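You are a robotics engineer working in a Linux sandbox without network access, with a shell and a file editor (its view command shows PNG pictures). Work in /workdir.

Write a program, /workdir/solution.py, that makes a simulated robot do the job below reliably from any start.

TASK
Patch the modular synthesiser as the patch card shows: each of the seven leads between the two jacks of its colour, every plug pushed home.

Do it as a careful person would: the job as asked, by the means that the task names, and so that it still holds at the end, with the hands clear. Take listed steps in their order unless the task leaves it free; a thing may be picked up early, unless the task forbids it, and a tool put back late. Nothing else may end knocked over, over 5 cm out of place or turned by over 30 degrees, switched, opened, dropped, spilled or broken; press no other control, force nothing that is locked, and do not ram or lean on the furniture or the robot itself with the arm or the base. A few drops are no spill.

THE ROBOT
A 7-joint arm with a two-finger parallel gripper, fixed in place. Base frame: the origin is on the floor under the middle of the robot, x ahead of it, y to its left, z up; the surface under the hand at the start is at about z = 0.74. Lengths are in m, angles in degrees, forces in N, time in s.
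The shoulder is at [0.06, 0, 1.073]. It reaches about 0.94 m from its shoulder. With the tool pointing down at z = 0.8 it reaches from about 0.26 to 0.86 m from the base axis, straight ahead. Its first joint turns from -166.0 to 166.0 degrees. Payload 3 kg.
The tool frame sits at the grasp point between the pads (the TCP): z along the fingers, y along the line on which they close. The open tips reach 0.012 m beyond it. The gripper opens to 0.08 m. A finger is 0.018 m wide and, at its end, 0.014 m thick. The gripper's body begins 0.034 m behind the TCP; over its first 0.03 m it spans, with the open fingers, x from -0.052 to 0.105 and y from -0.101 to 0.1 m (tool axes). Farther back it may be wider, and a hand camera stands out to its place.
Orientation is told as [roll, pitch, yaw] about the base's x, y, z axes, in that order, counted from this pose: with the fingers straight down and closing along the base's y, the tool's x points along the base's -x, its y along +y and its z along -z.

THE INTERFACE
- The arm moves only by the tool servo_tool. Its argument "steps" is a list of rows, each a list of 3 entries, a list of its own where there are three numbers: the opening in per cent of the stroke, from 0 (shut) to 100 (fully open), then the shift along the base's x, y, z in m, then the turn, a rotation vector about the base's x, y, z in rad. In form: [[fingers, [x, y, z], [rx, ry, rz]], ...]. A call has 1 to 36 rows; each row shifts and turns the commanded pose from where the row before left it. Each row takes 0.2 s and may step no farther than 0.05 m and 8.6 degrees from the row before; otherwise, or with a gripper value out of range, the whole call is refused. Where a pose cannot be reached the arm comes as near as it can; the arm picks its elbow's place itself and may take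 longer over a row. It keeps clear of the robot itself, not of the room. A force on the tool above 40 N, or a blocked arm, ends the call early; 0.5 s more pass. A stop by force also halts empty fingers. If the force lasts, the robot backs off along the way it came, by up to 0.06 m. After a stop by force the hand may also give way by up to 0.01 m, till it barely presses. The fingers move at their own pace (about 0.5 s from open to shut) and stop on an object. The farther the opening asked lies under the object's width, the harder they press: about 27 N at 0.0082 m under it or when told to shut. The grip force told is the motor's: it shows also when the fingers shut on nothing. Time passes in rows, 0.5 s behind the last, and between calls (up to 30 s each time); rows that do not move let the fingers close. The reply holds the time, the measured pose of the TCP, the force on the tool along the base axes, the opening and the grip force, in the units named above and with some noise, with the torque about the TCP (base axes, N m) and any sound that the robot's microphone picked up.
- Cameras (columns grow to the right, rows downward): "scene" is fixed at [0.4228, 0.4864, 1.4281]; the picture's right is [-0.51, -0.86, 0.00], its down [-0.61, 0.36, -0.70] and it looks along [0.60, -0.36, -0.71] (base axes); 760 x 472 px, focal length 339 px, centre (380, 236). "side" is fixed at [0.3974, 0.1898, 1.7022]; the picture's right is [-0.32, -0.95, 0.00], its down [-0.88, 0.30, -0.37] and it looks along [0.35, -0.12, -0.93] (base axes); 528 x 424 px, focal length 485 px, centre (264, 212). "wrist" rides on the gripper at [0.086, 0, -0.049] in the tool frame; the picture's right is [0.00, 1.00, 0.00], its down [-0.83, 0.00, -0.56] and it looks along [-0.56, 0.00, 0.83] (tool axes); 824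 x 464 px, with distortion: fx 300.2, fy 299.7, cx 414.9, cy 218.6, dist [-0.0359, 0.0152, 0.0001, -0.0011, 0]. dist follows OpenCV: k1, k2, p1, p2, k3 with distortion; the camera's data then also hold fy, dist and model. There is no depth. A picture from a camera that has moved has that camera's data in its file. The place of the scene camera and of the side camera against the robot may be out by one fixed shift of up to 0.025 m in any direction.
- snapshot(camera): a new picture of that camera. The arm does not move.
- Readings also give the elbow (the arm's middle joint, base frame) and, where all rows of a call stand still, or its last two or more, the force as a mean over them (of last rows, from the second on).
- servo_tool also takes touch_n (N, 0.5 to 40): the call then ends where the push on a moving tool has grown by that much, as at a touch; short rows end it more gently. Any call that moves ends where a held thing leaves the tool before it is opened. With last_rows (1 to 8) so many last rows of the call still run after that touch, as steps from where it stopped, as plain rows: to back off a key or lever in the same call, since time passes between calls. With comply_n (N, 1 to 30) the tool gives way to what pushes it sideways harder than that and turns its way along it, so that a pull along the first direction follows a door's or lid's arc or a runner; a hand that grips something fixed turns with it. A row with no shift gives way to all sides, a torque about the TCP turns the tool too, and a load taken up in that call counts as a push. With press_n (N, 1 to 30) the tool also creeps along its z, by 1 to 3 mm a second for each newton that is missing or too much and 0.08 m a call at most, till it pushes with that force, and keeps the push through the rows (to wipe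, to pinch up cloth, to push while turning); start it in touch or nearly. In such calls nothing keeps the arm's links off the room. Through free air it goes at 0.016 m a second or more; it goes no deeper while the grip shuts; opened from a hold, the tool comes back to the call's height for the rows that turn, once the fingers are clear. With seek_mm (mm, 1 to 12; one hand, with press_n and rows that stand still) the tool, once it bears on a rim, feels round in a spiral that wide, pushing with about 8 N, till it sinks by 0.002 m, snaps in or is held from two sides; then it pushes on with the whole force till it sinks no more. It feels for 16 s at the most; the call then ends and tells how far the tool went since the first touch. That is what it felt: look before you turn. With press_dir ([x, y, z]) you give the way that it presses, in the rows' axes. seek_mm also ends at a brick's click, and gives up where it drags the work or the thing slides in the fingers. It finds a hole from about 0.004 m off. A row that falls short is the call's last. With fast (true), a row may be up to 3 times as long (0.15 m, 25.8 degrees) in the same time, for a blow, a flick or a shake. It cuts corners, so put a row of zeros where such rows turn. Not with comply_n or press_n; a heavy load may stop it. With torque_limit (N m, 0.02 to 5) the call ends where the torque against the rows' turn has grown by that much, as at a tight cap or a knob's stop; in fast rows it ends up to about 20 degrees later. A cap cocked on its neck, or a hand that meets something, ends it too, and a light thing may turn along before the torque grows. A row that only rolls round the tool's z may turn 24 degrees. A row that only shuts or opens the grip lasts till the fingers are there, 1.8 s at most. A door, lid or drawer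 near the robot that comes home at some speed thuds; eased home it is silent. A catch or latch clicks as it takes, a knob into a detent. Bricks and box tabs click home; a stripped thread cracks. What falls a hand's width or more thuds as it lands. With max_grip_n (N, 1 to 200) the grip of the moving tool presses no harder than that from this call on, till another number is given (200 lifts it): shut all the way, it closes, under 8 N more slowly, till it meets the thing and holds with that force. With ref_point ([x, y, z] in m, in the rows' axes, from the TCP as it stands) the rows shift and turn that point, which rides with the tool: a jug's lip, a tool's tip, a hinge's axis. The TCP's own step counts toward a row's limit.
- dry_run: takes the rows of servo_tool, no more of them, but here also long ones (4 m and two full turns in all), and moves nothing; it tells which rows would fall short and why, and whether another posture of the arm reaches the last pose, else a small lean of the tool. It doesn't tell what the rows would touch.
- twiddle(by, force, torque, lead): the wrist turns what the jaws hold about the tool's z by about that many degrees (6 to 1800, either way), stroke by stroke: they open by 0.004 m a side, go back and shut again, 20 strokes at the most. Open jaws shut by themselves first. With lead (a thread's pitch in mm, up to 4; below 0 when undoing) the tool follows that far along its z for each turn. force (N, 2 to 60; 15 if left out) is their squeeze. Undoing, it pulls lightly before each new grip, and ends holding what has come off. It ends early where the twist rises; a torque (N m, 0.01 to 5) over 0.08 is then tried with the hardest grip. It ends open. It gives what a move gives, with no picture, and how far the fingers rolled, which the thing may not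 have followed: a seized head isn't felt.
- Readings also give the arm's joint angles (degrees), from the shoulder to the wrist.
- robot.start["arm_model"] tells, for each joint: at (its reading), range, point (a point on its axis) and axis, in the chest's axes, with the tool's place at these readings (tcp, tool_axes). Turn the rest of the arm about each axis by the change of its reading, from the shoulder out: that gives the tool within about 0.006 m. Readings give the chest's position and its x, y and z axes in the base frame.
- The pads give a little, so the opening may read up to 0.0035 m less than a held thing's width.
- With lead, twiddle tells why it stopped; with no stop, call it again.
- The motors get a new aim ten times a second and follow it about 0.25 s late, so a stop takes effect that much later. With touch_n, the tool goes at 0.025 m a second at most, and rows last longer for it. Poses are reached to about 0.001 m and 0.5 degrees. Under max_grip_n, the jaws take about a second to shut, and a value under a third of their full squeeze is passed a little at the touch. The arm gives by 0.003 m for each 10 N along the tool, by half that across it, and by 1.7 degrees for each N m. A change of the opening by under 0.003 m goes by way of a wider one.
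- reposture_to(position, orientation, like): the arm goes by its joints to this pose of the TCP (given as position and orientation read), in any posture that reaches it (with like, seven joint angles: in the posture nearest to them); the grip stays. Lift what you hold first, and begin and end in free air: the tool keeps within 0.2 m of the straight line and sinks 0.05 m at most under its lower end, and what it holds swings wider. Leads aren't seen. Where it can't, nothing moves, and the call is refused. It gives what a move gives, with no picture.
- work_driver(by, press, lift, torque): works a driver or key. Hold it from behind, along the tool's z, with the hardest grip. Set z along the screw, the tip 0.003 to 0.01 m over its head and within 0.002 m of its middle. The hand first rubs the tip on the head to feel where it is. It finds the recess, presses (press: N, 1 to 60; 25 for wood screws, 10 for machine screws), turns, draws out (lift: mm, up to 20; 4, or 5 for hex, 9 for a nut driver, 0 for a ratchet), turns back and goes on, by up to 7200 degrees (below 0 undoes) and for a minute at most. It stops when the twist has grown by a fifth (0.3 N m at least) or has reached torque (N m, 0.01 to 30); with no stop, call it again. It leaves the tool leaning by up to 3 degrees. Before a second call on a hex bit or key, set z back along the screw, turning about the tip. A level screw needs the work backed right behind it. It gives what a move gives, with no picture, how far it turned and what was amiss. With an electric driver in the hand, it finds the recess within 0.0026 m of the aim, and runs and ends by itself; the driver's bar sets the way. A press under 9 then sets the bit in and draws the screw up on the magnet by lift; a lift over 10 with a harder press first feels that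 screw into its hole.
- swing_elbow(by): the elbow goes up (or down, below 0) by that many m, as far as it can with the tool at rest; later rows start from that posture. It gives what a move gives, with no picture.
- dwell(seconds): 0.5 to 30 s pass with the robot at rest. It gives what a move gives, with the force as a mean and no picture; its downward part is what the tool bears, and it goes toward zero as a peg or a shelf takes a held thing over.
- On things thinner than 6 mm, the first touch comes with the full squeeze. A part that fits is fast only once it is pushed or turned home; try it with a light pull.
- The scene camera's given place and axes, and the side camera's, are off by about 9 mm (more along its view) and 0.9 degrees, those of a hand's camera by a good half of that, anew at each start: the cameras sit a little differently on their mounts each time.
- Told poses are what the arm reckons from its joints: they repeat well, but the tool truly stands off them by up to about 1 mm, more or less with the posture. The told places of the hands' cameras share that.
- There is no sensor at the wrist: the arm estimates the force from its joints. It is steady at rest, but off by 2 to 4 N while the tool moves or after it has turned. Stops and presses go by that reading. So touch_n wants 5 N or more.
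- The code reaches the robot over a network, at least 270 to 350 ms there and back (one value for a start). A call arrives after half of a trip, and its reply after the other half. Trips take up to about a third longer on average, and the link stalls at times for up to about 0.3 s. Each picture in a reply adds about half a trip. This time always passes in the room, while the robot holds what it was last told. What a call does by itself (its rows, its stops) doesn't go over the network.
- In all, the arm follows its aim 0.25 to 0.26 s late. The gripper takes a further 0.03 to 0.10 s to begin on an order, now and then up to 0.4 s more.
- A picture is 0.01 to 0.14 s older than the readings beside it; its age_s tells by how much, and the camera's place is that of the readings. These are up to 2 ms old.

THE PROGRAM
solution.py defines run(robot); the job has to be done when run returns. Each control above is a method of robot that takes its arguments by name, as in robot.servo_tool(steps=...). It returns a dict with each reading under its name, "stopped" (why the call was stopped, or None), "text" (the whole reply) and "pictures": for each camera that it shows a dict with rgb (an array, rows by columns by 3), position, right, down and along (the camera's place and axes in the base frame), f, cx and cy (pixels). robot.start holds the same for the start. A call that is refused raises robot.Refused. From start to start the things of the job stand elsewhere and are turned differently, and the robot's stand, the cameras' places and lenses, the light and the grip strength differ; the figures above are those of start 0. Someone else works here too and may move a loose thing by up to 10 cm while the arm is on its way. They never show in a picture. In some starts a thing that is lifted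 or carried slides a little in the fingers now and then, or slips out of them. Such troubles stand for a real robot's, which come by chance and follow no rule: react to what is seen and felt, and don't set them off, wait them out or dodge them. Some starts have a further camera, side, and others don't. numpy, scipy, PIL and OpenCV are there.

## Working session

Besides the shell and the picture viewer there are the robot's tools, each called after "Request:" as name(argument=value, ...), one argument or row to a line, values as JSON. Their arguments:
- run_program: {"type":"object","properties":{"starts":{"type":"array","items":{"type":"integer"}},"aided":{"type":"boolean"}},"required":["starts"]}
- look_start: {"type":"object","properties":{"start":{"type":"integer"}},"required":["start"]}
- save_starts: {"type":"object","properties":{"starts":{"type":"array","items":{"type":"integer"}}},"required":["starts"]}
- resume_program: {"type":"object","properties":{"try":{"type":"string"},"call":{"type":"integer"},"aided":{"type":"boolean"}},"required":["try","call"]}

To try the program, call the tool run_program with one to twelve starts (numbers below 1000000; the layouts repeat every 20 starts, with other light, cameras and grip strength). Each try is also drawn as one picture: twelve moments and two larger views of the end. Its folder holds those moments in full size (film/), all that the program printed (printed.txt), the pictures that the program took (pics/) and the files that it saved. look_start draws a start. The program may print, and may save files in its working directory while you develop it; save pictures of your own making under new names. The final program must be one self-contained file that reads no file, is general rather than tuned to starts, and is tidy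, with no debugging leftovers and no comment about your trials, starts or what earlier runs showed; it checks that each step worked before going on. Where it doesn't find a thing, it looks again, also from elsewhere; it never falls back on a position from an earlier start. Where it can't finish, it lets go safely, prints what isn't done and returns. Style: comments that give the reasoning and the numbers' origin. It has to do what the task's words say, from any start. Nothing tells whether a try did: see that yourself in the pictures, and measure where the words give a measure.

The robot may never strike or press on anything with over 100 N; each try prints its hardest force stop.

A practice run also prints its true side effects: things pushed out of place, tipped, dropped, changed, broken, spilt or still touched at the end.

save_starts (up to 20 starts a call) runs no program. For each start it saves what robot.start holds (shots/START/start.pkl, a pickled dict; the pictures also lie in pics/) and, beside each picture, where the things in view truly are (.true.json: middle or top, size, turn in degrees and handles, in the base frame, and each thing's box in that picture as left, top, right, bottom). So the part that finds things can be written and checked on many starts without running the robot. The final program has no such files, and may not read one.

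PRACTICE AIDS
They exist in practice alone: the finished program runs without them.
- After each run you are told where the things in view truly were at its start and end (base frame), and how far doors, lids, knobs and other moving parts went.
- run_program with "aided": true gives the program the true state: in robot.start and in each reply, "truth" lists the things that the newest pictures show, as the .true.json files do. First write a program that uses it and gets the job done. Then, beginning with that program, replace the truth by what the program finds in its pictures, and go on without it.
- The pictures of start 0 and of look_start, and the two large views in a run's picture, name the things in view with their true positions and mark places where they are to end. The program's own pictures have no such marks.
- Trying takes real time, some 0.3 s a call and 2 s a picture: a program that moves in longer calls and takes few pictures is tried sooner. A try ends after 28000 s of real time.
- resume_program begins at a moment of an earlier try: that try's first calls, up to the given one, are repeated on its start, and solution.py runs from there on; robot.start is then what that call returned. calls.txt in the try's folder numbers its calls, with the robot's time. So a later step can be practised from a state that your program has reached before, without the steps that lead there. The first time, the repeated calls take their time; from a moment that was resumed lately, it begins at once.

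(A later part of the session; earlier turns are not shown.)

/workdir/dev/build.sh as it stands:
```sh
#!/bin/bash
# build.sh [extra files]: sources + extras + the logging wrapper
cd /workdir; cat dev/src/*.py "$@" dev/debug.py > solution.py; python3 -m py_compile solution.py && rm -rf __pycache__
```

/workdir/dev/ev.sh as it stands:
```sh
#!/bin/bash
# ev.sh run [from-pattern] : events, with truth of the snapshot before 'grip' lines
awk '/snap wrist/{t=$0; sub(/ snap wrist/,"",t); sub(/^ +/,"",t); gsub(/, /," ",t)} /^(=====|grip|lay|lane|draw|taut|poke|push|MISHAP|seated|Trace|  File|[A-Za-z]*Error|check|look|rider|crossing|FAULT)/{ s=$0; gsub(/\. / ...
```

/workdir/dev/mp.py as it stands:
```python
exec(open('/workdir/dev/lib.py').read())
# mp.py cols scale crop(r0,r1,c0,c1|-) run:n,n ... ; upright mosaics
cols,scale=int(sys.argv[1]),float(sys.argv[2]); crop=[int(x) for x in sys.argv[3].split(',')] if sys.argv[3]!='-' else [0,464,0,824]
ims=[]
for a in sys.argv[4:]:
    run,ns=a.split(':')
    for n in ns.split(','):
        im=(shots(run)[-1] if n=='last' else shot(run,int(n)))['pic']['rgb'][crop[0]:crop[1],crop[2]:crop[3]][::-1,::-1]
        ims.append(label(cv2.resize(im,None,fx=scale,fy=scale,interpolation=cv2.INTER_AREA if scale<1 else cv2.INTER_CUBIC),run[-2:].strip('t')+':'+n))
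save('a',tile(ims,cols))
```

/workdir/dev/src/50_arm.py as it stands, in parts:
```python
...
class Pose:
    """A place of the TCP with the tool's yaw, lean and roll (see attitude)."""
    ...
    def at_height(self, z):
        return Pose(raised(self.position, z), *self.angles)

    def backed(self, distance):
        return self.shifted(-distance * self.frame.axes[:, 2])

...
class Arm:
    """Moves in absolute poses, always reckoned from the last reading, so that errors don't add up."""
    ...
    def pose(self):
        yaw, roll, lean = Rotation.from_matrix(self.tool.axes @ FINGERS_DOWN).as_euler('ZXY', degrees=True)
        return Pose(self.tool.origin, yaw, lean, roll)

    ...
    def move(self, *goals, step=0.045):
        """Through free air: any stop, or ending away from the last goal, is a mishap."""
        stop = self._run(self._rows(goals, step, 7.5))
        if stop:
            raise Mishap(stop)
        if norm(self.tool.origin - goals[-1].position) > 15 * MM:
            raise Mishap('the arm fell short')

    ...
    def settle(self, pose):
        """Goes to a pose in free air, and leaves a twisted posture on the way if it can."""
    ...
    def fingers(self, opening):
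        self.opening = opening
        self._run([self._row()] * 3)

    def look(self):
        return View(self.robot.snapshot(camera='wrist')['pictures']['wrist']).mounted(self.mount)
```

Request:
run_program(
  starts=[3,6,11,4,2,14],
  aided=true,
)

```text
start 3: the program ran to its end; ended at 519 s after 273 calls; force stops 0; side effects: none; picture: runs/022_start3/film.png
truly, at the start (base frame, m): red modular lead middle [0.747, 0.428, 0.743]; red patch plug middle [0.754, 0.32, 0.745], turned 172.0 degrees; red patch plug middle [0.795, 0.331, 0.745], turned 176.0 degrees; blue modular lead middle [0.663, 0.418, 0.743]; blue patch plug middle [0.649, 0.31, 0.745], turned 14.0 degrees; blue patch plug middle [0.691, 0.313, 0.745], turned 163.0 degrees; pink modular lead middle [0.571, 0.34, 0.743]; pink patch plug middle [0.518, 0.245, 0.745], turned -8.0 degrees; pink patch plug middle [0.558, 0.232, 0.745], turned 141.0 degrees; yellow modular lead middle [0.432, 0.279, 0.743]; yellow patch plug middle [0.394, 0.177, 0.745], turned 1.0 degrees; yellow patch plug middle [0.436, 0.171, 0.745], turned 56.0 degrees; green modular lead middle [0.724, -0.3, 0.744]; green patch plug middle [0.731, -0.191, 0.745], turned 164.0 degrees; green patch plug middle [0.771, -0.202, 0.745], turned -12.0 degrees; orange modular lead middle [0.699, -0.311, 0.744]
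truly, at the end (base frame, m): red modular lead middle [0.747, 0.428, 0.743]; red patch plug middle [0.754, 0.32, 0.745], turned 172.0 degrees; red patch plug middle [0.795, 0.331, 0.745], turned 176.0 degrees; blue modular lead middle [0.663, 0.418, 0.743]; blue patch plug middle [0.649, 0.31, 0.745], turned 14.0 degrees; blue patch plug middle [0.691, 0.313, 0.745], turned 163.0 degrees; pink modular lead middle [0.396, 0.041, 0.744]; pink patch plug middle [0.419, -0.13, 0.746], turned -30.0 degrees; pink patch plug middle [0.449, 0.206, 0.745], turned -14.0 degrees; yellow modular lead middle [0.433, 0.279, 0.743]; yellow patch plug middle [0.4, 0.175, 0.745], turned 19.0 degrees; yellow patch plug middle [0.433, 0.171, 0.745], turned 169.0 degrees; green modular lead middle [0.611, 0.079, 0.811]; green patch plug middle [0.625, 0.129, 0.801], turned 19.0 degrees; green patch plug middle [0.665, 0.019, 0.801], turned 2.0 degrees; orange modular lead middle [0.663, 0.085, 0.845]
MISHAP green the fingers did not get the lead alone
MISHAP green the fingers came down on something
MISHAP orange the fingers did not get the lead alone
seated 4 set()
END wall 741 calls 273

start 6: the program ran to its end; ended at 383 s after 219 calls; force stops 0; side effects: none; picture: runs/022_start6/film.png
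truly, at the start (base frame, m): red modular lead middle [0.815, 0.29, 0.743]; red patch plug middle [0.788, 0.185, 0.745], turned 153.0 degrees; red patch plug middle [0.829, 0.183, 0.745], turned 158.0 degrees; blue modular lead middle [0.736, 0.276, 0.743]; blue patch plug middle [0.7, 0.174, 0.745], turned 2.0 degrees; blue patch plug middle [0.741, 0.168, 0.745], turned 151.0 degrees; pink modular lead middle [0.573, 0.211, 0.743]; pink patch plug middle [0.528, 0.112, 0.745], turned -3.0 degrees; pink patch plug middle [0.569, 0.102, 0.745], turned 146.0 degrees; yellow modular lead middle [0.406, 0.213, 0.743]; yellow patch plug middle [0.431, 0.108, 0.745], turned 35.0 degrees; yellow patch plug middle [0.469, 0.125, 0.745], turned 89.0 degrees; green modular lead middle [0.744, -0.413, 0.745]; green patch plug middle [0.795, -0.315, 0.745], turned -38.0 degrees; green patch plug middle [0.826, -0.345, 0.745], turned -41.0 degrees; orange modular lead middle [0.721, -0.421, 0.745]
truly, at the end (base frame, m): red modular lead middle [0.815, 0.29, 0.743]; red patch plug middle [0.788, 0.185, 0.745], turned 153.0 degrees; red patch plug middle [0.829, 0.183, 0.745], turned 158.0 degrees; blue modular lead middle [0.736, 0.276, 0.743]; blue patch plug middle [0.7, 0.174, 0.745], turned 2.0 degrees; blue patch plug middle [0.741, 0.168, 0.745], turned 151.0 degrees; pink modular lead middle [0.573, 0.211, 0.743]; pink patch plug middle [0.528, 0.112, 0.745], turned -3.0 degrees; pink patch plug middle [0.569, 0.102, 0.745], turned 146.0 degrees; yellow modular lead middle [0.406, 0.213, 0.743]; yellow patch plug middle [0.431, 0.108, 0.745], turned 35.0 degrees; yellow patch plug middle [0.469, 0.125, 0.745], turned 89.0 degrees; green modular lead middle [0.661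, -0.056, 0.851]; green patch plug middle [0.656, -0.027, 0.801], turned 45.0 degrees; green patch plug middle [0.712, -0.129, 0.801], turned -154.0 degrees; orange modular lead middle [0.7, -0.061, 0.848]
MISHAP green the fingers did not get the lead alone
MISHAP orange the fingers came down on something
seated 4 set()
END wall 496 calls 219

start 11: the program ran to its end; ended at 567 s after 309 calls; force stops 0; side effects: none; picture: runs/022_start11/film.png
truly, at the start (base frame, m): red modular lead middle [0.805, 0.28, 0.744]; red patch plug middle [0.825, 0.179, 0.745], turned -156.0 degrees; red patch plug middle [0.869, 0.187, 0.745], turned -154.0 degrees; blue modular lead middle [0.796, 0.332, 0.744]; blue patch plug middle [0.741, 0.237, 0.745], turned -70.0 degrees; blue patch plug middle [0.777, 0.228, 0.745], turned -69.0 degrees; pink modular lead middle [0.696, 0.332, 0.743]; pink patch plug middle [0.65, 0.233, 0.745], turned -4.0 degrees; pink patch plug middle [0.69, 0.223, 0.745], turned 146.0 degrees; yellow modular lead middle [0.435, 0.249, 0.743]; yellow patch plug middle [0.446, 0.141, 0.745], turned 28.0 degrees; yellow patch plug middle [0.486, 0.154, 0.745], turned 82.0 degrees; green modular lead middle [0.776, -0.369, 0.743]; green patch plug middle [0.754, -0.262, 0.745], turned 167.0 degrees; green patch plug middle [0.796, -0.262, 0.745], turned 25.0 degrees; orange modular lead middle [0.624, -0.381, 0.743]
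truly, at the end (base frame, m): red modular lead middle [0.691, 0.075, 0.84]; red patch plug middle [0.653, 0.009, 0.801], turned 145.0 degrees; red patch plug middle [0.628, 0.123, 0.801], turned -174.0 degrees; blue modular lead middle [0.611, -0.003, 0.819]; blue patch plug middle [0.619, 0.011, 0.801], turned -168.0 degrees; blue patch plug middle [0.648, -0.047, 0.802], turned 13.0 degrees; pink modular lead middle [0.376, -0.116, 0.75]; pink patch plug middle [0.376, -0.28, 0.745], turned -41.0 degrees; pink patch plug middle [0.456, -0.027, 0.745], turned 57.0 degrees; yellow modular lead middle [0.434, 0.251, 0.743]; yellow patch plug middle [0.448, 0.143, 0.745], turned 34.0 degrees; yellow patch plug middle [0.483, 0.156, 0.745], turned 110.0 degrees; green modular lead middle [0.776, -0.369, 0.743]; green patch plug middle [0.754, -0.262, 0.745], turned 167.0 degrees; green patch plug middle [0.796, -0.262, 0.745], turned 25.0 degrees; orange modular lead middle [0.624, -0.381, 0.743]
MISHAP blue stopped in row 3: the held thing left the tool; the commanded pose is now the measured one
seated 4 set()
END wall 892 calls 309

start 4: the program ran to its end; ended at 979 s after 550 calls; force stops 1, the hardest at 40 N; side effects: none; picture: runs/022_start4/film.png
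truly, at the start (base frame, m): red modular lead middle [0.808, 0.378, 0.743]; red patch plug middle [0.786, 0.271, 0.745], turned 156.0 degrees; red patch plug middle [0.828, 0.271, 0.745], turned 161.0 degrees; blue modular lead middle [0.717, 0.354, 0.743]; blue patch plug middle [0.714, 0.245, 0.745], turned 19.0 degrees; blue patch plug middle [0.755, 0.252, 0.745], turned 169.0 degrees; pink modular lead middle [0.636, 0.372, 0.743]; pink patch plug middle [0.606, 0.267, 0.745], turned 5.0 degrees; pink patch plug middle [0.648, 0.264, 0.745], turned 155.0 degrees; yellow modular lead middle [0.57, 0.386, 0.743]; yellow patch plug middle [0.533, 0.284, 0.745], turned 2.0 degrees; yellow patch plug middle [0.574, 0.278, 0.745], turned 56.0 degrees; green modular lead middle [0.792, -0.365, 0.743]; green patch plug middle [0.777, -0.258, 0.745], turned 164.0 degrees; green patch plug middle [0.819, -0.26, 0.745], turned 22.0 degrees; orange modular lead middle [0.68, -0.339, 0.743]
truly, at the end (base frame, m): red modular lead middle [0.74, 0.114, 0.829]; red patch plug middle [0.673, 0.155, 0.801], turned -115.0 degrees; red patch plug middle [0.709, 0.044, 0.802], turned -169.0 degrees; blue modular lead middle [0.743, 0.022, 0.833]; blue patch plug middle [0.675, 0.043, 0.802], turned -166.0 degrees; blue patch plug middle [0.709, -0.013, 0.801], turned 179.0 degrees; pink modular lead middle [0.636, 0.372, 0.743]; pink patch plug middle [0.606, 0.267, 0.745], turned 5.0 degrees; pink patch plug middle [0.648, 0.264, 0.745], turned 155.0 degrees; yellow modular lead middle [0.743, 0.078, 0.837]; yellow patch plug middle [0.709, 0.016, 0.801], turned 155.0 degrees; yellow patch plug middle [0.674, 0.099, 0.801], turned -169.0 degrees; green modular lead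 middle [0.792, -0.365, 0.743]; green patch plug middle [0.777, -0.258, 0.745], turned 164.0 degrees; green patch plug middle [0.819, -0.26, 0.745], turned 22.0 degrees; orange modular lead middle [0.68, -0.339, 0.743]
MISHAP red fault first
MISHAP blue the fingers did not get the lead alone
MISHAP blue fault second
MISHAP pop
seated 6 set()
END wall 1496 calls 550

start 2: the program ran to its end; ended at 508 s after 295 calls; force stops 0; side effects: none; picture: runs/022_start2/film.png
truly, at the start (base frame, m): red modular lead middle [0.76, 0.265, 0.743]; red patch plug middle [0.734, 0.16, 0.745], turned 154.0 degrees; red patch plug middle [0.776, 0.157, 0.745], turned 158.0 degrees; blue modular lead middle [0.647, 0.258, 0.743]; blue patch plug middle [0.652, 0.15, 0.745], turned 24.0 degrees; blue patch plug middle [0.693, 0.16, 0.745], turned 174.0 degrees; pink modular lead middle [0.513, 0.215, 0.743]; pink patch plug middle [0.473, 0.115, 0.745], turned -1.0 degrees; pink patch plug middle [0.514, 0.107, 0.745], turned 149.0 degrees; yellow modular lead middle [0.374, 0.202, 0.743]; yellow patch plug middle [0.383, 0.094, 0.745], turned 26.0 degrees; yellow patch plug middle [0.424, 0.105, 0.745], turned 80.0 degrees; green modular lead middle [0.731, -0.474, 0.743]; green patch plug middle [0.702, -0.37, 0.745], turned 171.0 degrees; green patch plug middle [0.744, -0.367, 0.745], turned 29.0 degrees; orange modular lead middle [0.634, -0.453, 0.743]
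truly, at the end (base frame, m): red modular lead middle [0.614, 0.036, 0.826]; red patch plug middle [0.591, 0.057, 0.801], turned -136.0 degrees; red patch plug middle [0.646, -0.047, 0.801], turned -26.0 degrees; blue modular lead middle [0.67, -0.106, 0.828]; blue patch plug middle [0.612, -0.053, 0.802], turned -137.0 degrees; blue patch plug middle [0.657, -0.102, 0.801], turned 25.0 degrees; pink modular lead middle [0.509, 0.216, 0.743]; pink patch plug middle [0.473, 0.115, 0.745], turned 0.0 degrees; pink patch plug middle [0.514, 0.107, 0.745], turned 161.0 degrees; yellow modular lead middle [0.679, -0.023, 0.821]; yellow patch plug middle [0.651, -0.074, 0.801], turned 41.0 degrees; yellow patch plug middle [0.602, 0.002, 0.801], turned -135.0 degrees; green modular lead middle [0.731, -0.474, 0.743]; green patch plug middle [0.702, -0.37, 0.745], turned 171.0 degrees; green patch plug middle [0.744, -0.367, 0.745], turned 29.0 degrees; orange modular lead middle [0.634, -0.453, 0.743]
MISHAP yellow fault drop second
seated 6 set()
END wall 774 calls 295

start 14: the program ran to its end; ended at 734 s after 410 calls; force stops 0; side effects: none; picture: runs/022_start14/film.png
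truly, at the start (base frame, m): red modular lead middle [0.834, 0.249, 0.743]; red patch plug middle [0.806, 0.144, 0.745], turned 153.0 degrees; red patch plug middle [0.848, 0.141, 0.745], turned 158.0 degrees; blue modular lead middle [0.744, 0.304, 0.743]; blue patch plug middle [0.733, 0.196, 0.745], turned 16.0 degrees; blue patch plug middle [0.775, 0.2, 0.745], turned 166.0 degrees; pink modular lead middle [0.553, 0.203, 0.743]; pink patch plug middle [0.502, 0.107, 0.745], turned -7.0 degrees; pink patch plug middle [0.542, 0.095, 0.745], turned 143.0 degrees; yellow modular lead middle [0.626, 0.334, 0.742]; yellow patch plug middle [0.613, 0.226, 0.745], turned 9.0 degrees; yellow patch plug middle [0.655, 0.229, 0.745], turned 175.0 degrees; green modular lead middle [0.763, -0.435, 0.743]; green patch plug middle [0.768, -0.327, 0.745], turned 153.0 degrees; green patch plug middle [0.809, -0.337, 0.745], turned 10.0 degrees; orange modular lead middle [0.689, -0.474, 0.743]
truly, at the end (base frame, m): red modular lead middle [0.718, 0.026, 0.836]; red patch plug middle [0.692, -0.045, 0.801], turned 158.0 degrees; red patch plug middle [0.648, 0.063, 0.801], turned -167.0 degrees; blue modular lead middle [0.705, -0.025, 0.858]; blue patch plug middle [0.658, -0.048, 0.801], turned 69.0 degrees; blue patch plug middle [0.698, -0.101, 0.802], turned -60.0 degrees; pink modular lead middle [0.553, 0.203, 0.743]; pink patch plug middle [0.501, 0.107, 0.745], turned -10.0 degrees; pink patch plug middle [0.543, 0.095, 0.745], turned 87.0 degrees; yellow modular lead middle [0.725, -0.01, 0.846]; yellow patch plug middle [0.695, -0.073, 0.801], turned 157.0 degrees; yellow patch plug middle [0.654, 0.007, 0.801], turned -164.0 degrees; green modular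 lead middle [0.763, -0.435, 0.743]; green patch plug middle [0.768, -0.327, 0.745], turned 153.0 degrees; green patch plug middle [0.809, -0.337, 0.745], turned 10.0 degrees; orange modular lead middle [0.689, -0.474, 0.743]
MISHAP blue fault drop first
MISHAP blue the fingers did not get the lead alone
seated 6 set()
END wall 1170 calls 410
```

```bash
cd /workdir; for k in 3 6 11; do echo "--- $k"; dev/ev.sh 022_start$k | grep -v -E '^(held|poke|push|crossing set|check)' | cut -c1-130; done
```

```text
--- 3
===== green 0
grip green ready [258 43 -45] [-108 45 0] 0.5 | #29 [256 44 -45] t90 [269 84 -45] t90
crossing {'orange'}
lane [ -97 -261 -46] -7
===== green 1
rider orange
grip orange ready [ -59 -227 -46] [28 45 0] 0.3 | #59 [-69 -42 11] t1 [-160 -279 -44] t78
crossing {'pink'}
lay [ 180 -267 -47] 75 0.4
===== green 1
grip green barrel [ 162 -130 -46] [-94 -15 10] 7.6 | #82 [-70 -42 11] t1 [161 -129 -46] t88
MISHAP green the fingers did not get the lead alone | #85 [-70 -42 11] t1 [161 -129 -46] t88
===== green 1
grip green barrel [ 162 -127 -46] [-93 0 10] 7.8 | #95 [-70 -42 11] t1 [161 -127 -46] t89
MISHAP green the fingers came down on something | #98 [-70 -42 11] t1 [161 -127 -46] t89
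===== green 1
grip green barrel [ 162 -127 -46] [ 87 15 -10] 7.9 | #106 [-70 -42 11] t1 [161 -127 -46] t89
draw [ -70 -278 -46] [ 0 15 0]
===== green 1
grip green ready [ -66 -273 -46] [-1 45 0] 0.0 | #125 [-70 -42 11] t1 [-67 -274 -44] t80
===== orange 2
grip orange ready [ 185 -265 -46] [65 45 0] 0.3 | #151 
lane [ 0 -223 -46] 35
===== orange 3
rider pink
grip pink ready [-193 -141 -45] [90 30 0] 2.1 | #182 
lay [ 180 -267 -47] 75 0.4
===== orange 3
grip orange barrel [-102 -136 -45] [ 18 -15 0] 8.5 | #205 
MISHAP orange the fingers did not get the lead alone | #208 
===== orange 3
grip orange barrel [ -97 -134 -45] [ 19 -15 0] 6.6 | #218 
grip orange cable [-130 -110 -45] [200 30 0] 9.6 | #221 
crossing {'pink'}
draw [ -47 -248 -46] [200 30 0]
===== orange 3
grip orange ready [-117 -161 -45] [12 30 0] 2.4 | #242 
seated 4 set()
--- 6
===== green 0
grip green ready [242 31 -45] [-141 30 0] 4.1 | #29 [240 32 -45] t90 [276 56 -45] t90
crossing {'orange'}
lane [ -97 -261 -45] -7
===== green 1
rider orange
grip orange ready [-120 -194 -45] [ 0 45 0] 0.8 | #61 [-71 -43 11] t1 [-55 -187 -42] t76
MISHAP green the fingers did not get the lead alone | #64 [-71 -43 11] t1 [-54 -188 -42] t75
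===== green 1
grip green ready [ -33 -206 -45] [29 45 0] 0.9 | #74 [-71 -44 11] t1 [-32 -208 -45] t90
crossing {'orange'}
===== orange 2
grip orange barrel [-128 -184 -45] [38 15 0] 5.3 | #107 [-128 -188 -44] t84 [-155 -189 -45] t88
lay [-180 -234 -46] -75 0.4
===== orange 2
grip orange ready [-177 -234 -45] [-68 45 0] 0.3 | #126 
lane [-153 -261 -45] -7
===== orange 3
grip orange ready [-179 -86 -45] [171 45 0] 1.8 | #152 
grip orange ready [-163 -158 -45] [-6 30 0] 2.5 | #155 [-127 -44 11] t1
MISHAP orange the fingers came down on something | #158 [-127 -44 11] t1 [-163 -161 -45] t90
===== orange 3
grip orange barrel [-163 -158 -45] [14 0 0] 3.6 | #166 
crossing {'blue'}
draw [-126 -263 -45] [ 0 15 0]
===== orange 3
grip orange ready [-149 -209 -45] [33 30 0] 1.2 | #187 
crossing {'pink'}
seated 4 set()
--- 11
===== red 0
grip red ready [-237 192 -45] [142 45 0] 2.6 | #29 [-226 149 -45] t90 [-237 192 -45] t90
crossing {'blue'}
lane [ -28 -223 -46] 35
===== red 1
grip red barrel [ -99 -161 -46] [43 0 0] 4.3 | #57 [-98 -162 -46] t89 [-155 -43 11] t1
crossing {'blue'}
draw [-125 -276 -46] [ 7 15 0]
===== red 1
grip red ready [-127 -219 -46] [58 45 0] 1.5 | #78 [-126 -222 -45] t86 [-155 -43 11] t1
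crossing {'blue', 'yellow', 'pink'}
===== blue 2
grip blue cable [-303 11 -45] [74 15 0] 7.6 | #104 [-212 -19 -45] t88 [-209 1 -44] t83
crossing {'pink'}
lay [ 180 -234 -47] 75 0.4
===== blue 2
grip blue ready [ 22 -182 -46] [-17 30 0] 1.9 | #123 [19 -192 -25] t5 [27 -221 131] t13
grip blue cable [ 17 -169 -46] [-14 0 0] 6.5 | #126 [-15 -289 -46] t90 [-22 -100 -40] t67
grip blue ready [ 98 -137 -46] [179 30 0] 3.8 | #129 [-10 -288 -46] t90 [-11 -116 -45] t86
grip blue barrel [ -13 -116 -46] [194 30 0] 8.6 | #132 [-10 -288 -46] t90 [-11 -116 -45] t86
MISHAP blue stopped in row 3: the held thing left the tool; the commanded pose is now the measured one | #138 [-10 -288 -46] t90 [
===== blue 2
grip blue ready [ -10 -290 -46] [-12 45 0] 0.1 | #148 [-11 -291 -46] t90 [-11 -111 -45] t85
crossing {'pink'}
lane [ -69 -261 -46] -7
===== blue 3
rider pink
grip pink ready [ 77 -189 -46] [32 30 0] 2.2 | #176 [-42 -44 11] t1 [-7 -74 -45] t85
lay [ 180 -234 -47] 75 0.4
===== blue 3
look blue
===== blue 3
lane [ 37 -248 -46] 21
===== blue 3
grip blue barrel [ 54 -176 -46] [43 0 0] 4.4 | #235 [-42 -44 10] t1 [54 -177 -46] t90
crossing {'pink'}
draw [ -42 -263 -46] [-0 15 0]
===== blue 3
rider pink
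grip pink ready [ 182 -226 -46] [60 45 0] 0.3 | #256 [-42 -44 10] t1 [-34 -266 -44] t80
lay [ 270 -267 -47] 75 0.4
===== blue 3
grip blue ready [ -37 -265 -46] [19 45 0] 1.0 | #279 [-42 -44 10] t1 [-37 -267 -45] t84
seated 4 set()
```

```bash
cd /workdir; for k in 4 2 14; do echo "--- $k"; dev/ev.sh 022_start$k | grep -v -E '^(held|poke|push|crossing set)' | sed 's/None/-/g' | cut -c1-120; done; grep -n -B3 -A2 -E "stopped|40 N" runs/022_start4/log.txt | grep -E -B3 -A2 "force on|above 40|over 40" | cut -c1-330 | head
```

```text
--- 4
===== red 0
grip red barrel [-271 72 -46] [ 88 15 -10] 5.5 | #29 [-269 71 -46] t90 [-269 113 -46] t90
lay [-120 -267 -47] -75 0.4
===== red 0
grip red ready [-115 -265 -46] [-61 45 0] 0.3 | #48 [-115 -266 -44] t82 [185 -201 -45] t90
lane [-181 -261 -46] -7
FAULT a
MISHAP red fault first | #57 [-116 -266 -25] t82 [185 -200 -45] t90
lay [ 180 -267 -46] 75 0.4
check [-, -, -, -, -, -, -, -, -, -, -, -, -, -]
===== red 0
grip red ready [ 181 -264 -45] [67 45 0] 0.3 | #81 [179 -264 -42] t76 [-107 -143 -46] t90
lane [-127 -261 -46] 7
===== red 1
look red
===== red 1
lane [ -75 -248 -46] 21
===== red 1
grip red barrel [-151 -117 -46] [ 34 -15 -10] 4.8 | #178 [-155 -45 10] t0 [-150 -120 -46] t90
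draw [-154 -263 -46] [ 0 -15 0]
===== red 1
grip red ready [-270 42 -46] [132 30 0] 1.7 | #198 [-155 -45 10] t0 [-182 -177 -43] t75
grip red ready [-185 -173 -46] [10 30 0] 2.2 | #201 [-155 -45 10] t0 [-182 -177 -43] t75
crossing {'blue', 'pink'}
===== yellow 2
grip yellow barrel [-280 -140 -46] [80 0 0] 3.9 | #227 [-285 -182 -46] t90 [-279 -141 -46] t90
crossing {'pink'}
lay [-120 -267 -47] -75 0.4
===== yellow 2
grip yellow ready [-121 -266 -46] [-76 45 0] 0.4 | #246 [211 -148 -45] t90 [-121 -266 -45] t86
lane [-125 -261 -46] -7
===== yellow 3
grip yellow barrel [-189 -80 -46] [161 30 0] 6.9 | #279 [-188 -81 -43] t76 [-99 -44 10] t1
draw [ -98 -263 -46] [180 0 0]
===== yellow 3
grip yellow ready [ -98 -266 -46] [13 45 0] 0.1 | #298 [-97 -269 -46] t90 [-99 -43 10] t0
===== blue 4
grip blue cable [-315 5 -46] [81 0 0] 6.9 | #324 [-245 -15 -46] t90 [-249 -2 -46] t90
lay [-120 -267 -47] -75 0.4
===== blue 4
grip blue ready [ -27 -228 -46] [130 45 0] 1.3 | #343 [-27 -227 -46] t90 [-57 -254 -43] t94
lane [ -69 -261 -46] -7
===== blue 5
grip blue barrel [ -17 -150 -46] [ 57 0 -10] 4.6 | #369 [-43 -43 10] t1 [-16 -152 -46] t90
draw [ -42 -263 -46] [0 0 0]
===== blue 5
grip blue ready [ -51 -207 -46] [13 30 0] 1.1 | #388 [-43 -43 10] t0 [-51 -210 -43] t75
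MISHAP blue the fingers did not get the lead alone | #391 [-43 -43 10] t0 [-48 -209 -43] t75
===== blue 5
grip blue ready [ 20 -172 -46] [23 30 0] 2.5 | #401 [-43 -44 10] t0 [21 -174 -43] t75
grip blue ready [-140 -135 -46] [129 45 0] 1.3 | #404 [-43 -44 10] t0 [20 -173 -43] t75
grip blue cable [ 10 -131 -46] [ 17 -15 0] 8.2 | #407 [-43 -44 10] t0 [20 -173 -43] t75
grip blue barrel [ 19 -169 -46] [40 0 0] 3.7 | #410 [-43 -44 10] t0 [20 -173 -43] t75
draw [ -42 -263 -46] [0 0 0]
===== blue 5
grip blue ready [ -38 -264 -46] [-14 45 0] 0.1 | #429 [-43 -44 10] t0 [-38 -266 -46] t89
FAULT b
MISHAP blue fault second | #438 [-43 -44 10] t0 [-39 -266 -27] t91
draw [ -42 -263 -46] [ 0 45 0]
check [np.float64(1.5), np.float64(-1.0), -, -, np.float64(0.5), np.float64(-1.0), -, -, -, np.float64(-0.5), -, -, -, -
===== blue 5
lane [ -15 -261 -46] 7
===== blue 5
grip blue ready [ -44 -219 -46] [69 45 0] 0.3 | #482 [-43 -44 11] t1 [-43 -220 -46] t90
FAULT e
MISHAP pop
check [np.float64(1.0), np.float64(-1.0), -, -, np.float64(0.0), np.float64(-1.0), -, -, np.float64(0.5), np.float64(0.0
check [np.float64(1.0), np.float64(-0.5), -, -, np.float64(0.5), np.float64(-1.0), -, -, np.float64(0.5), np.float64(0.0
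check [np.float64(1.0), np.float64(-1.0), -, -, np.float64(0.5), np.float64(-1.0), -, -, np.float64(0.5), np.float64(0.0
seated 6 set()
--- 2
===== red 0
grip red barrel [-230 117 -45] [76 15 0] 4.7 | #30 [-228 117 -45] t90 [-217 158 -45] t90
lay [ -60 -234 -47] -75 0.4
===== red 0
grip red ready [ -53 -234 -46] [-74 45 0] 0.4 | #49 [-54 -234 -45] t82 [293 -183 -46] t90
lane [-127 -261 -46] 7
===== red 1
grip red barrel [-134 -157 -45] [28 0 0] 3.6 | #75 [-155 -43 11] t0 [-133 -159 -46] t90
crossing {'blue'}
draw [-154 -263 -46] [-0 30 0]
===== red 1
grip red ready [-153 -266 -46] [ 1 45 0] 0.1 | #96 [-155 -43 11] t0 [-152 -268 -43] t75
===== yellow 2
grip yellow ready [-236 -199 -46] [94 30 0] 1.5 | #122 [-231 -240 -46] t90 [-234 -198 -46] t90
lane [-125 -261 -46] -7
===== yellow 3
grip yellow ready [-177 -85 -45] [183 45 0] 2.2 | #148 [-144 -171 -46] t90 [-99 -43 11] t1
grip yellow ready [-145 -169 -46] [ 1 30 0] 2.3 | #151 [-144 -171 -46] t90 [-99 -43 11] t1
FAULT c
MISHAP yellow fault drop second | #160 [-147 -176 -26] t90 [-99 -43 11] t1
check [np.float64(0.5), np.float64(-3.0), -, -, -, np.float64(-1.5), -, -, -, -, -, -, -, -]
===== yellow 3
grip yellow ready [ 76 -200 -46] [55 45 0] 1.0 | #180 [77 -202 -46] t90 [-98 -44 11] t1
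===== blue 4
grip blue ready [-235 35 -45] [113 30 0] 2.2 | #211 [-234 35 -45] t90 [-236 77 -45] t90
lane [ -69 -261 -46] -7
===== blue 5
grip blue ready [ -86 -187 -46] [11 30 0] 1.1 | #238 [-42 -42 12] t1 [-84 -189 -44] t79
check [np.float64(0.5), np.float64(-3.0), -, -, np.float64(0.5), np.float64(-1.5), -, -, np.float64(0.5), np.float64(0.0
seated 6 set()
--- 14
===== red 0
grip red barrel [-216 164 -45] [-98 0 10] 5.3 | #30 [-219 121 -45] t90 [-212 163 -45] t90
lay [ 120 -300 -46] 75 0.4
===== red 0
grip red ready [ 117 -302 -45] [70 45 0] 0.4 | #49 [-205 -162 -45] t90 [118 -301 -44] t86
lane [ -75 -248 -45] 21
FAULT d
===== red 1
lane [ -28 -223 -45] 35
===== red 1
grip red barrel [-117 -155 -45] [19 0 0] 4.3 | #109 [-113 -156 -45] t90 [-152 -43 11] t1
draw [-154 -263 -45] [ 0 15 0]
===== red 1
grip red ready [-156 -214 -45] [28 30 0] 1.1 | #128 [-153 -216 -44] t83 [-152 -43 11] t1
crossing {'pink'}
===== yellow 2
grip yellow barrel [-321 -21 -46] [88 0 0] 3.9 | #160 [-318 -63 -46] t90 [-317 -21 -46] t90
lay [ 120 -300 -46] 75 0.4
===== yellow 2
grip yellow ready [ 122 -302 -45] [73 45 0] 0.4 | #179 [-223 -225 -45] t90 [122 -301 -44] t86
lane [-125 -261 -45] -7
===== yellow 3
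look yellow
grip yellow barrel [-183 -85 -45] [165 30 0] 6.4 | #221 [-181 -86 -44] t84 [-97 -42 11] t1
draw [ -98 -263 -45] [180 0 0]
===== yellow 3
grip yellow ready [ -93 -266 -45] [14 45 0] 0.1 | #240 [-92 -269 -45] t90 [-96 -43 11] t0
===== blue 4
grip blue barrel [-281 96 -46] [-90 0 0] 4.1 | #271 [-277 49 -46] t90 [-277 96 -46] t90
lay [ 120 -300 -46] 75 0.4
===== blue 4
grip blue ready [ 118 -301 -45] [73 45 0] 0.4 | #290 [-222 -198 -45] t90 [118 -301 -44] t85
crossing {'pink'}
lane [ -69 -261 -45] -7
FAULT f
MISHAP blue fault drop first | #299 [-221 -198 -45] t90 [118 -301 -23] t86
check [np.float64(0.5), np.float64(-1.5), -, -, np.float64(0.5), np.float64(-2.0), -, -, -, -, -, -, -, -]
===== blue 4
grip blue barrel [ 28 -107 -45] [ 12 -15 -10] 4.6 | #320 [28 -117 -26] t18 [-14 -217 176] t26
grip blue barrel [ 24 -130 -45] [ 40 0 -10] 4.6 | #323 [26 -134 -42] t75 [6 -138 -19] t3
MISHAP blue the fingers did not get the lead alone | #326 [53 -169 -45] t90 [29 -141 -18] t13
===== blue 4
grip blue barrel [ 27 -161 -45] [ 59 0 -10] 4.5 | #336 [28 -165 -31] t43 [17 -199 172] t23
grip blue ready [ 77 -174 -45] [112 45 0] 0.6 | #339 [80 -173 -45] t90 [39 -172 -14] t16
grip blue cable [ 13 -198 -45] [-69 0 0] 8.1 | #342 [1 -236 -45] t90 [1 -173 -45] t90
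grip blue ready [ 0 -236 -45] [71 45 0] 0.4 | #345 [1 -236 -45] t90 [1 -173 -45] t90
lane [-121 -248 -45] -21
===== blue 5
grip blue ready [-161 -196 -45] [-71 45 0] 1.7 | #379 [-41 -43 11] t1 [-160 -196 -45] t90
check [np.float64(0.5), np.float64(-1.5), -, -, np.float64(0.5), np.float64(-1.5), -, -, np.float64(1.5), np.float64(-1.
seated 6 set()
47-   #39 servo[22] t=74.5 w=81 p=[0.5218, -0.1416, 1.2398] o=[0.2, 0.1, -73.8] f=[3.1, 4.3, 0.6] g=0.0087 q=[-7, -14, -9, 109, -2, 85, 58] e=[0.06, -0.01, 1.4]  
48-   #40 servo[19] t=79.2 w=86 p=[0.4504, 0.1157, 0.7964] o=[-0.1, 14.5, -74.8] f=[3.1, 4.0, 1.4] g=0.0087 q=[11, 14, 6, 150, 42, 20, 51] e=[0.21, 0.04, 1.36]  
49-   #41 servo[2] t=80.4 w=87 p=[0.4507, 0.1158, 0.7725] o=[-0.1, 15.1, -74.3] f=[2.8, 2.7, 2.1] g=0.0087 q=[9, 19, 8, 149, 46, 18, 47] e=[0.24, 0.04, 1.35]  
50:   #42 servo[4] t=82.3 w=89 p=[0.4513, 0.1143, 0.7584] o=[-0.2, 15.0, -74.3] f=[0.8, -0.3, -1.3] g=0.0087 q=[8, 22, 9, 147, 48, 16, 44] e=[0.25, 0.04, 1.34] {'touch_n': 10} ["stopped in row 4: the force on the tool changed by as much as was asked; the commanded pose now lies on the row's line, as far along as the tool got"]
51-   #43 servo[3] t=84.0 w=90 p=[0.4514, 0.1143, 0.7584] o=[-0.2, 15.0, -74.3] f=[0.34, -0.32, -1.7] g=0.0177 q=[8, 22, 9, 147, 48, 16, 44] e=[0.25, 0.04, 1.34]  
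52-   #44 servo[2] t=85.2 w=91 p=[0.4536, 0.1018, 0.8065] o=[-0.2, 15.0, -74.3] f=[2.3, 1.6, -1.6] g=0.0177 q=[10, 12, 4, 151, 40, 22, 51] e=[0.2, 0.03, 1.36]  
--
164-held red 19.8 6.7 -4.0 from 20.4 6.7 -4.0
165-   #133 servo[2] t=252.1 w=272 p=[0.6672, 0.152, 0.8346] o=[0.0, -46.1, 22.3] f=[0.4, 1.7, -2.6] g=0.0090 q=[16, 32, 0, 112, 154, 11, -159] e=[0.29, 0.07, 1.3]  
166-   #134 servo[3] t=253.5 w=274 p=[0.6687, 0.1519, 0.8287] o=[0.0, -46.0, 22.8] f=[-0.7, 0.6, -1.9] g=0.0090 q=[19, 33, -3, 112, 152, 12, -156] e=[0.29, 0.07, 1.29]  
```

```bash
cd /workdir; grep -h -B4 -E "^MISHAP.*(alone|came down)" runs/022_start*/log.txt | grep -E "servo|MISH" | sed -E 's/ q=\[[^]]*\] e=\[[^]]*\]//; s/t=[0-9.]+ w=[0-9]+//' | cut -c1-150 | awk '/MISHAP/{print p2; print p1; print $0; next}{p2=p1;p1=$0}'; grep -n "stopped" runs/022_start4/log.txt | grep -v "changed by as much" | cut -c1-420
```

```text
   #330 servo[3]  p=[0.5827, -0.1106, 0.7564] o=[-10.0, 0.1, 50.5] f=[-0.41, -0.66, 1.36] g=0.0000  
   #331 servo[3]  p=[0.5832, -0.1109, 0.7769] o=[-10.0, 0.1, 50.5] f=[1.3, -0.8, -1.8] g=0.0000  
MISHAP blue the fingers did not get the lead alone
   #89 servo[3]  p=[0.5498, -0.1161, 0.7629] o=[10.5, -14.6, -93.0] f=[-1.23, -1.86, 6.71] g=0.0000  
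   #90 servo[3]  p=[0.549, -0.117, 0.7796] o=[10.3, -14.6, -92.7] f=[-0.4, -2.4, 1.3] g=0.0000  
MISHAP green the fingers did not get the lead alone
   #100 servo[3]  p=[0.5504, -0.1088, 0.7718] o=[9.8, -0.1, -89.0] f=[-1.8, -2.9, -0.5] g=0.0180  
   #101 servo[7]  p=[0.5544, -0.1106, 0.7625] o=[10.2, 0.1, -89.0] f=[0.5, 1.0, 1.0] g=0.0180 {'touch_n': 14} ["stopped in row 7: the force on the too
MISHAP green the fingers came down on something
   #212 servo[3]  p=[0.5348, 0.1577, 0.7547] o=[-0.1, -15.1, 23.7] f=[-2.12, -0.17, 1.09] g=0.0139  
   #213 servo[3]  p=[0.535, 0.1568, 0.7744] o=[-0.1, -15.1, 23.7] f=[-0.8, -0.3, -1.5] g=0.0138  
MISHAP orange the fingers did not get the lead alone
   #395 servo[3]  p=[0.5183, 0.046, 0.7556] o=[-0.2, 29.6, 16.3] f=[0.68, 0.99, 3.83] g=0.0000  
   #396 servo[3]  p=[0.5179, 0.0449, 0.7749] o=[-0.3, 29.6, 16.2] f=[0.5, -1.3, 1.4] g=0.0000  
MISHAP blue the fingers did not get the lead alone
   #68 servo[3]  p=[0.5033, -0.0085, 0.7556] o=[0.2, 45.0, 14.1] f=[1.05, -0.56, 1.78] g=0.0030  
   #69 servo[3]  p=[0.5022, -0.0085, 0.7746] o=[0.2, 45.1, 14.1] f=[-0.2, -1.3, -2.8] g=0.0030  
MISHAP green the fingers did not get the lead alone
   #160 servo[3]  p=[0.5464, 0.0443, 0.7773] o=[0.0, 27.6, 6.4] f=[6.8, 3.1, 18.4] g=0.0254  
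   #161 servo[10]  p=[0.5469, 0.0439, 0.7752] o=[0.6, 26.3, 6.6] f=[-2.4, -2.7, 7.7] g=0.0254 {'touch_n': 14} ["stopped in row 4: the force on the too
MISHAP orange the fingers came down on something
362:   #286 servo[3] t=512.3 w=733 p=[0.6361, 0.1849, 0.756] o=[-0.1, 29.8, 161.1] f=[-2.88, 1.14, 3.33] g=0.0173 q=[13, 39, 2, 115, -89, 17, -61] e=[0.32, 0.06, 1.27]  ['stopped in row 1: the force on the tool passed its limit at 40 N (the readings are from after the stop); the commanded pose is now the measured one']
```

```bash
cd /workdir; python3 dev/mp.py 4 0.52 0,464,110,714 022_start3:82,95,205,218 022_start6:62,156 022_start4:389,401 022_start11:123,135 022_start14:320,336 2>&1 | tail -1; grep -E "snap wrist" runs/022_start6/log.txt | grep -E "#(6[0-4]|15[4-8]) " | cut -c1-60;  grep -E "snap wrist" runs/022_start4/log.txt | grep -E "#(38[6-9]|39[01]) " | cut -c1-60; grep -E "snap wrist" runs/022_start11/log.txt | grep -E "#13[0-9] " | cut -c1-60
```

```text
FileNotFoundError: [Errno 2] No such file or directory: '/workdir/runs/022_start6/s062_wrist.pkl'
   #61 snap wrist [-71, -43, 11] t1 [-55, -187, -42] t76
   #64 snap wrist [-71, -43, 11] t1 [-54, -188, -42] t75
   #155 snap wrist [-127, -44, 11] t1
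   #158 snap wrist [-127, -44, 11] t1 [-163, -161, -45] t90
   #388 snap wrist [-43, -43, 10] t0 [-51, -210, -43] t75
   #391 snap wrist [-43, -43, 10] t0 [-48, -209, -43] t75
   #132 snap wrist [-10, -288, -46] t90 [-11, -116, -45] t86
   #138 snap wrist [-10, -288, -46] t90 [-11, -116, -45] t86
```

```bash
cd /workdir; python3 dev/mp.py 4 0.52 0,464,110,714 022_start3:85,98,208,221 022_start6:64,158 022_start4:391,282 022_start11:123,138 022_start14:320,336 2>&1 | tail -1; grep -E -A6 "#281 " runs/022_start4/log.txt | cut -c1-200;  grep -E -A4 "#158 " runs/022_start6/log.txt | cut -c1-200
```

```text
   #281 servo[26] t=505.9 w=719 p=[0.6072, 0.198, 0.8063] o=[0.1, 30.0, 162.0] f=[-0.7, -5.0, 4.3] g=0.0180 q=[13, 30, 4, 123, -85, 19, -65] e=[0.28, 0.06, 1.31]  
   #282 snap wrist [-188, -81, -43] t76 [-99, -44, 10] t1
   #283 dry_run every row is in reach
   #284 servo[3] t=509.1 w=725 p=[0.6299, 0.1885, 0.7686] o=[0.0, 29.9, 161.4] f=[-1.0, -3.7, 3.0] g=0.0250 q=[13, 37, 3, 117, -88, 18, -62] e=[0.31, 0.06, 1.28]  
   #285 servo[7] t=511.3 w=730 p=[0.6361, 0.1864, 0.756] o=[0.0, 29.8, 161.0] f=[-1.2, 1.1, 2.7] g=0.0250 q=[13, 39, 2, 115, -89, 18, -62] e=[0.32, 0.06, 1.26] {'touch_n': 14} 
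   #286 servo[3] t=512.3 w=733 p=[0.6361, 0.1849, 0.756] o=[-0.1, 29.8, 161.1] f=[-2.88, 1.14, 3.33] g=0.0173 q=[13, 39, 2, 115, -89, 17, -61] e=[0.32, 0.06, 1.27]  ['stopped in row 1: the force on th
   #287 servo[3] t=513.7 w=739 p=[0.6351, 0.1884, 0.7753] o=[-0.2, 29.7, 161.4] f=[-2.8, 5.4, -2.4] g=0.0090 q=[12, 36, 3, 117, -86, 18, -65] e=[0.31, 0.06, 1.28]  
   #158 snap wrist [-127, -44, 11] t1 [-163, -161, -45] t90
   #159 dry_run every row is in reach
   #160 servo[3] t=287.2 w=357 p=[0.5464, 0.0443, 0.7773] o=[0.0, 27.6, 6.4] f=[6.8, 3.1, 18.4] g=0.0254 q=[-20, 37, 26, 116, -18, 60, 12] e=[0.31, -0.05, 1.28]  
   #161 servo[10] t=288.9 w=359 p=[0.5469, 0.0439, 0.7752] o=[0.6, 26.3, 6.6] f=[-2.4, -2.7, 7.7] g=0.0254 q=[-21, 36, 26, 117, -18, 58, 12] e=[0.3, -0.05, 1.28] {'touch_n': 14} ["stopped in row 4: th
MISHAP orange the fingers came down on something
```

View /workdir/pics/a.png

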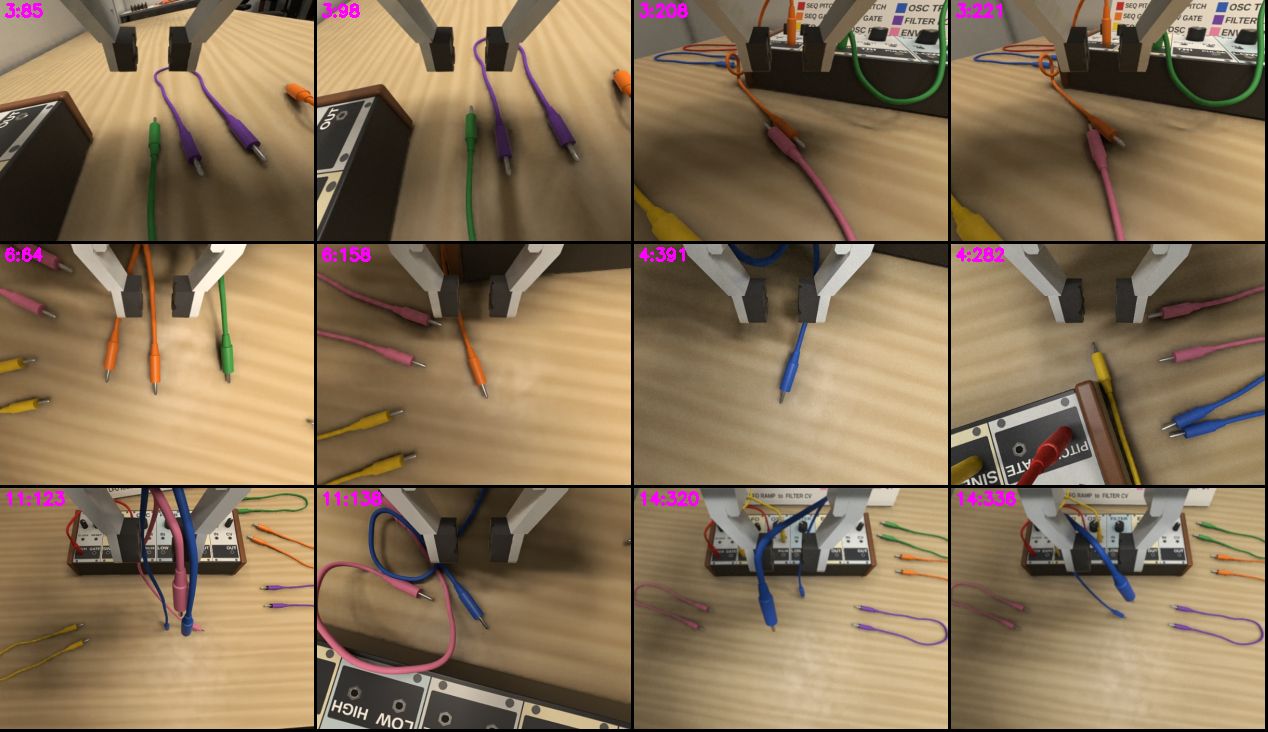

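```bash
cd /workdir; grep -E -A20 "#107 " runs/022_start11/log.txt | grep -v dry_run | sed -E 's/ e=\[[^]]*\]//; s/ w=[0-9]+//' | cut -c1-150; sed -n 108,122p runs/022_start11/calls.txt | cut -c1-100; python3 dev/mp.py 2 0.6 - 022_start11:107
```

```text
   #107 snap wrist [-212, -19, -45] t88 [-209, 1, -44] t83
   #109 servo[3] t=195.2 p=[0.6892, 0.2598, 0.7701] o=[-0.2, 14.8, 69.4] f=[0.6, 0.6, -1.2] g=0.0122 q=[14, 54, 14, 82, -26, 59, -30]  
   #110 servo[7] t=197.4 p=[0.6888, 0.2581, 0.755] o=[0.1, 15.2, 70.0] f=[-0.3, -1.6, 2.8] g=0.0122 q=[14, 56, 14, 80, -26, 58, -30] {'touch_n': 14} 
   #111 servo[3] t=199.1 p=[0.6891, 0.2581, 0.7549] o=[0.0, 15.1, 70.0] f=[0.05, -1.6, 2.83] g=0.0050 q=[14, 56, 14, 81, -26, 58, -30]  
   #112 servo[3] t=200.5 p=[0.6887, 0.2582, 0.7736] o=[0.1, 15.2, 70.0] f=[-0.3, -2.9, -1.1] g=0.0050 q=[14, 53, 14, 82, -26, 60, -31]  
crossing {'pink'}
lay [ 180. -234.  -47.] 75 0.4
   #113 servo[11] t=204.2 p=[0.5806, 0.2164, 1.24] o=[0.0, 10.0, 70.0] f=[-0.7, -3.3, -1.7] g=0.0050 q=[6, 7, 21, 85, -9, 96, -44]  
   #114 servo[24] t=209.8 p=[0.5015, 0.058, 1.2397] o=[0.2, 0.0, -109.2] f=[-3.3, 1.2, -1.1] g=0.0050 q=[-12, -22, 16, 115, 6, 85, 112]  
   #115 servo[22] t=215.1 p=[0.4111, -0.1979, 0.7971] o=[-0.5, 14.9, -109.9] f=[-3.1, -0.1, -0.7] g=0.0050 q=[-36, 14, 5, 150, 36, 23, 46]  
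   #116 servo[2] t=216.3 p=[0.4106, -0.1983, 0.7721] o=[0.3, 14.9, -109.8] f=[-3.8, 0.1, 1.2] g=0.0050 q=[-37, 19, 8, 149, 40, 19, 41]  
   #117 servo[4] t=217.9 p=[0.4109, -0.1987, 0.7586] o=[-0.2, 15.3, -109.4] f=[0.0, -0.8, 1.8] g=0.0046 q=[-38, 22, 8, 148, 41, 18, 40] {'touch_n': 10
   #118 servo[3] t=220.2 p=[0.4107, -0.1984, 0.7574] o=[-0.2, 15.3, -109.4] f=[0.2, -0.07, -0.19] g=0.0178 q=[-38, 22, 8, 148, 41, 18, 39]  
   #119 servo[2] t=221.4 p=[0.4064, -0.2096, 0.8054] o=[-0.3, 15.2, -109.3] f=[-0.5, 0.2, -1.8] g=0.0178 q=[-36, 13, 4, 150, 34, 25, 45]  
===== blue 2
   #120 servo[4] t=223.0 p=[0.4068, -0.211, 0.9802] o=[-0.2, 15.1, -109.4] f=[-0.8, 0.0, -2.1] g=0.0178 q=[-36, -14, 0, 148, 18, 52, 61]  
   #121 servo[14] t=226.6 p=[0.4739, -0.0189, 0.9951] o=[-0.1, 20.1, -4.1] f=[1.9, -1.4, -1.3] g=0.0178 q=[-14, -6, 11, 134, 1, 71, 0]  
   #122 servo[1] t=227.6 p=[0.4739, -0.0193, 0.9952] o=[0.0, 20.0, -4.8] f=[2.4, -1.4, -1.2] g=0.0178 q=[-14, -6, 11, 134, 2, 71, 1]  
   #123 snap wrist [19, -192, -25] t5 [27, -221, 131] t13
108 193.8 s dry_run
109 195.2 s servo_tool
110 197.4 s servo_tool
111 199.1 s servo_tool
112 200.5 s servo_tool
113 204.2 s servo_tool
114 209.8 s servo_tool
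115 215.1 s servo_tool
116 216.3 s servo_tool
117 217.9 s servo_tool
118 220.2 s servo_tool
119 221.4 s servo_tool
120 223.0 s servo_tool
121 226.6 s servo_tool
122 227.6 s servo_tool
```

```bash
cd /workdir; cat > dev/exp_hook.py <<'E'
def run(robot):
    arm = Arm(robot); arm.opening = 0.0
    arm.look()
    p = arm.pose
    arm.move(Pose([0.45, -0.1, 0.9], p.yaw, 7), step=0.03); arm.look()
    arm.move(Pose([0.4111, -0.1979, 0.7971], -109.9, 15), step=0.03); arm.look()
    arm.move(Pose([0.4109, -0.1987, 0.7586], -109.9, 15), step=0.01); arm.look()
    arm.fingers(0.018); arm.look()
    arm.move(arm.pose.backed(0.02)); arm.look()
    arm.move(arm.pose.backed(0.03)); arm.look()
    arm.move(arm.pose.at_height(0.98)); arm.look()
    arm.settle(Pose([0.45, -0.02, 0.98], 0, 0)); arm.look()
    arm.opening = 0.08
    for roll in (0, 60, 0, -60, 0):
        arm.move(Pose([0.45, -0.02, 0.86], 0, 0, roll)); arm.look()
    arm.opening = 0.018
    arm.move(Pose([0.47, -0.02, 0.99], 0, 20)); arm.look()
E
dev/build.sh dev/exp_hook.py
```

```text
(no output)
```

Request:
resume_program(
  try="022_start11",
  call=114,
  aided=true,
)

```text
start 11: the program ran to its end; ended at 246 s after 29 calls; force stops 0; side effects: none; picture: runs/023_start11/film.png
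truly, at the start (base frame, m): red modular lead middle [0.805, 0.28, 0.744]; red patch plug middle [0.825, 0.179, 0.745], turned -156.0 degrees; red patch plug middle [0.869, 0.187, 0.745], turned -154.0 degrees; blue modular lead middle [0.796, 0.332, 0.744]; blue patch plug middle [0.741, 0.237, 0.745], turned -70.0 degrees; blue patch plug middle [0.777, 0.228, 0.745], turned -69.0 degrees; pink modular lead middle [0.696, 0.332, 0.743]; pink patch plug middle [0.65, 0.233, 0.745], turned -4.0 degrees; pink patch plug middle [0.69, 0.223, 0.745], turned 146.0 degrees; yellow modular lead middle [0.435, 0.249, 0.743]; yellow patch plug middle [0.446, 0.141, 0.745], turned 28.0 degrees; yellow patch plug middle [0.486, 0.154, 0.745], turned 82.0 degrees; green modular lead middle [0.776, -0.369, 0.743]; green patch plug middle [0.754, -0.262, 0.745], turned 167.0 degrees; green patch plug middle [0.796, -0.262, 0.745], turned 25.0 degrees; orange modular lead middle [0.624, -0.381, 0.743]
truly, at the end (base frame, m): red modular lead middle [0.691, 0.075, 0.841]; red patch plug middle [0.653, 0.009, 0.801], turned 144.0 degrees; red patch plug middle [0.628, 0.123, 0.801], turned -172.0 degrees; blue modular lead middle [0.429, -0.208, 0.749]; blue patch plug middle [0.43, -0.096, 0.745], turned 7.0 degrees; blue patch plug middle [0.455, -0.122, 0.747], turned 3.0 degrees; pink modular lead middle [0.437, -0.254, 0.744]; pink patch plug middle [0.466, -0.135, 0.745], turned -178.0 degrees; pink patch plug middle [0.419, -0.168, 0.747], turned 124.0 degrees; yellow modular lead middle [0.434, 0.251, 0.743]; yellow patch plug middle [0.448, 0.143, 0.745], turned 34.0 degrees; yellow patch plug middle [0.483, 0.156, 0.745], turned 110.0 degrees; green modular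 lead middle [0.776, -0.369, 0.743]; green patch plug middle [0.754, -0.262, 0.745], turned 167.0 degrees; green patch plug middle [0.796, -0.262, 0.745], turned 25.0 degrees; orange modular lead middle [0.624, -0.381, 0.743]
END wall 47 calls 29
```

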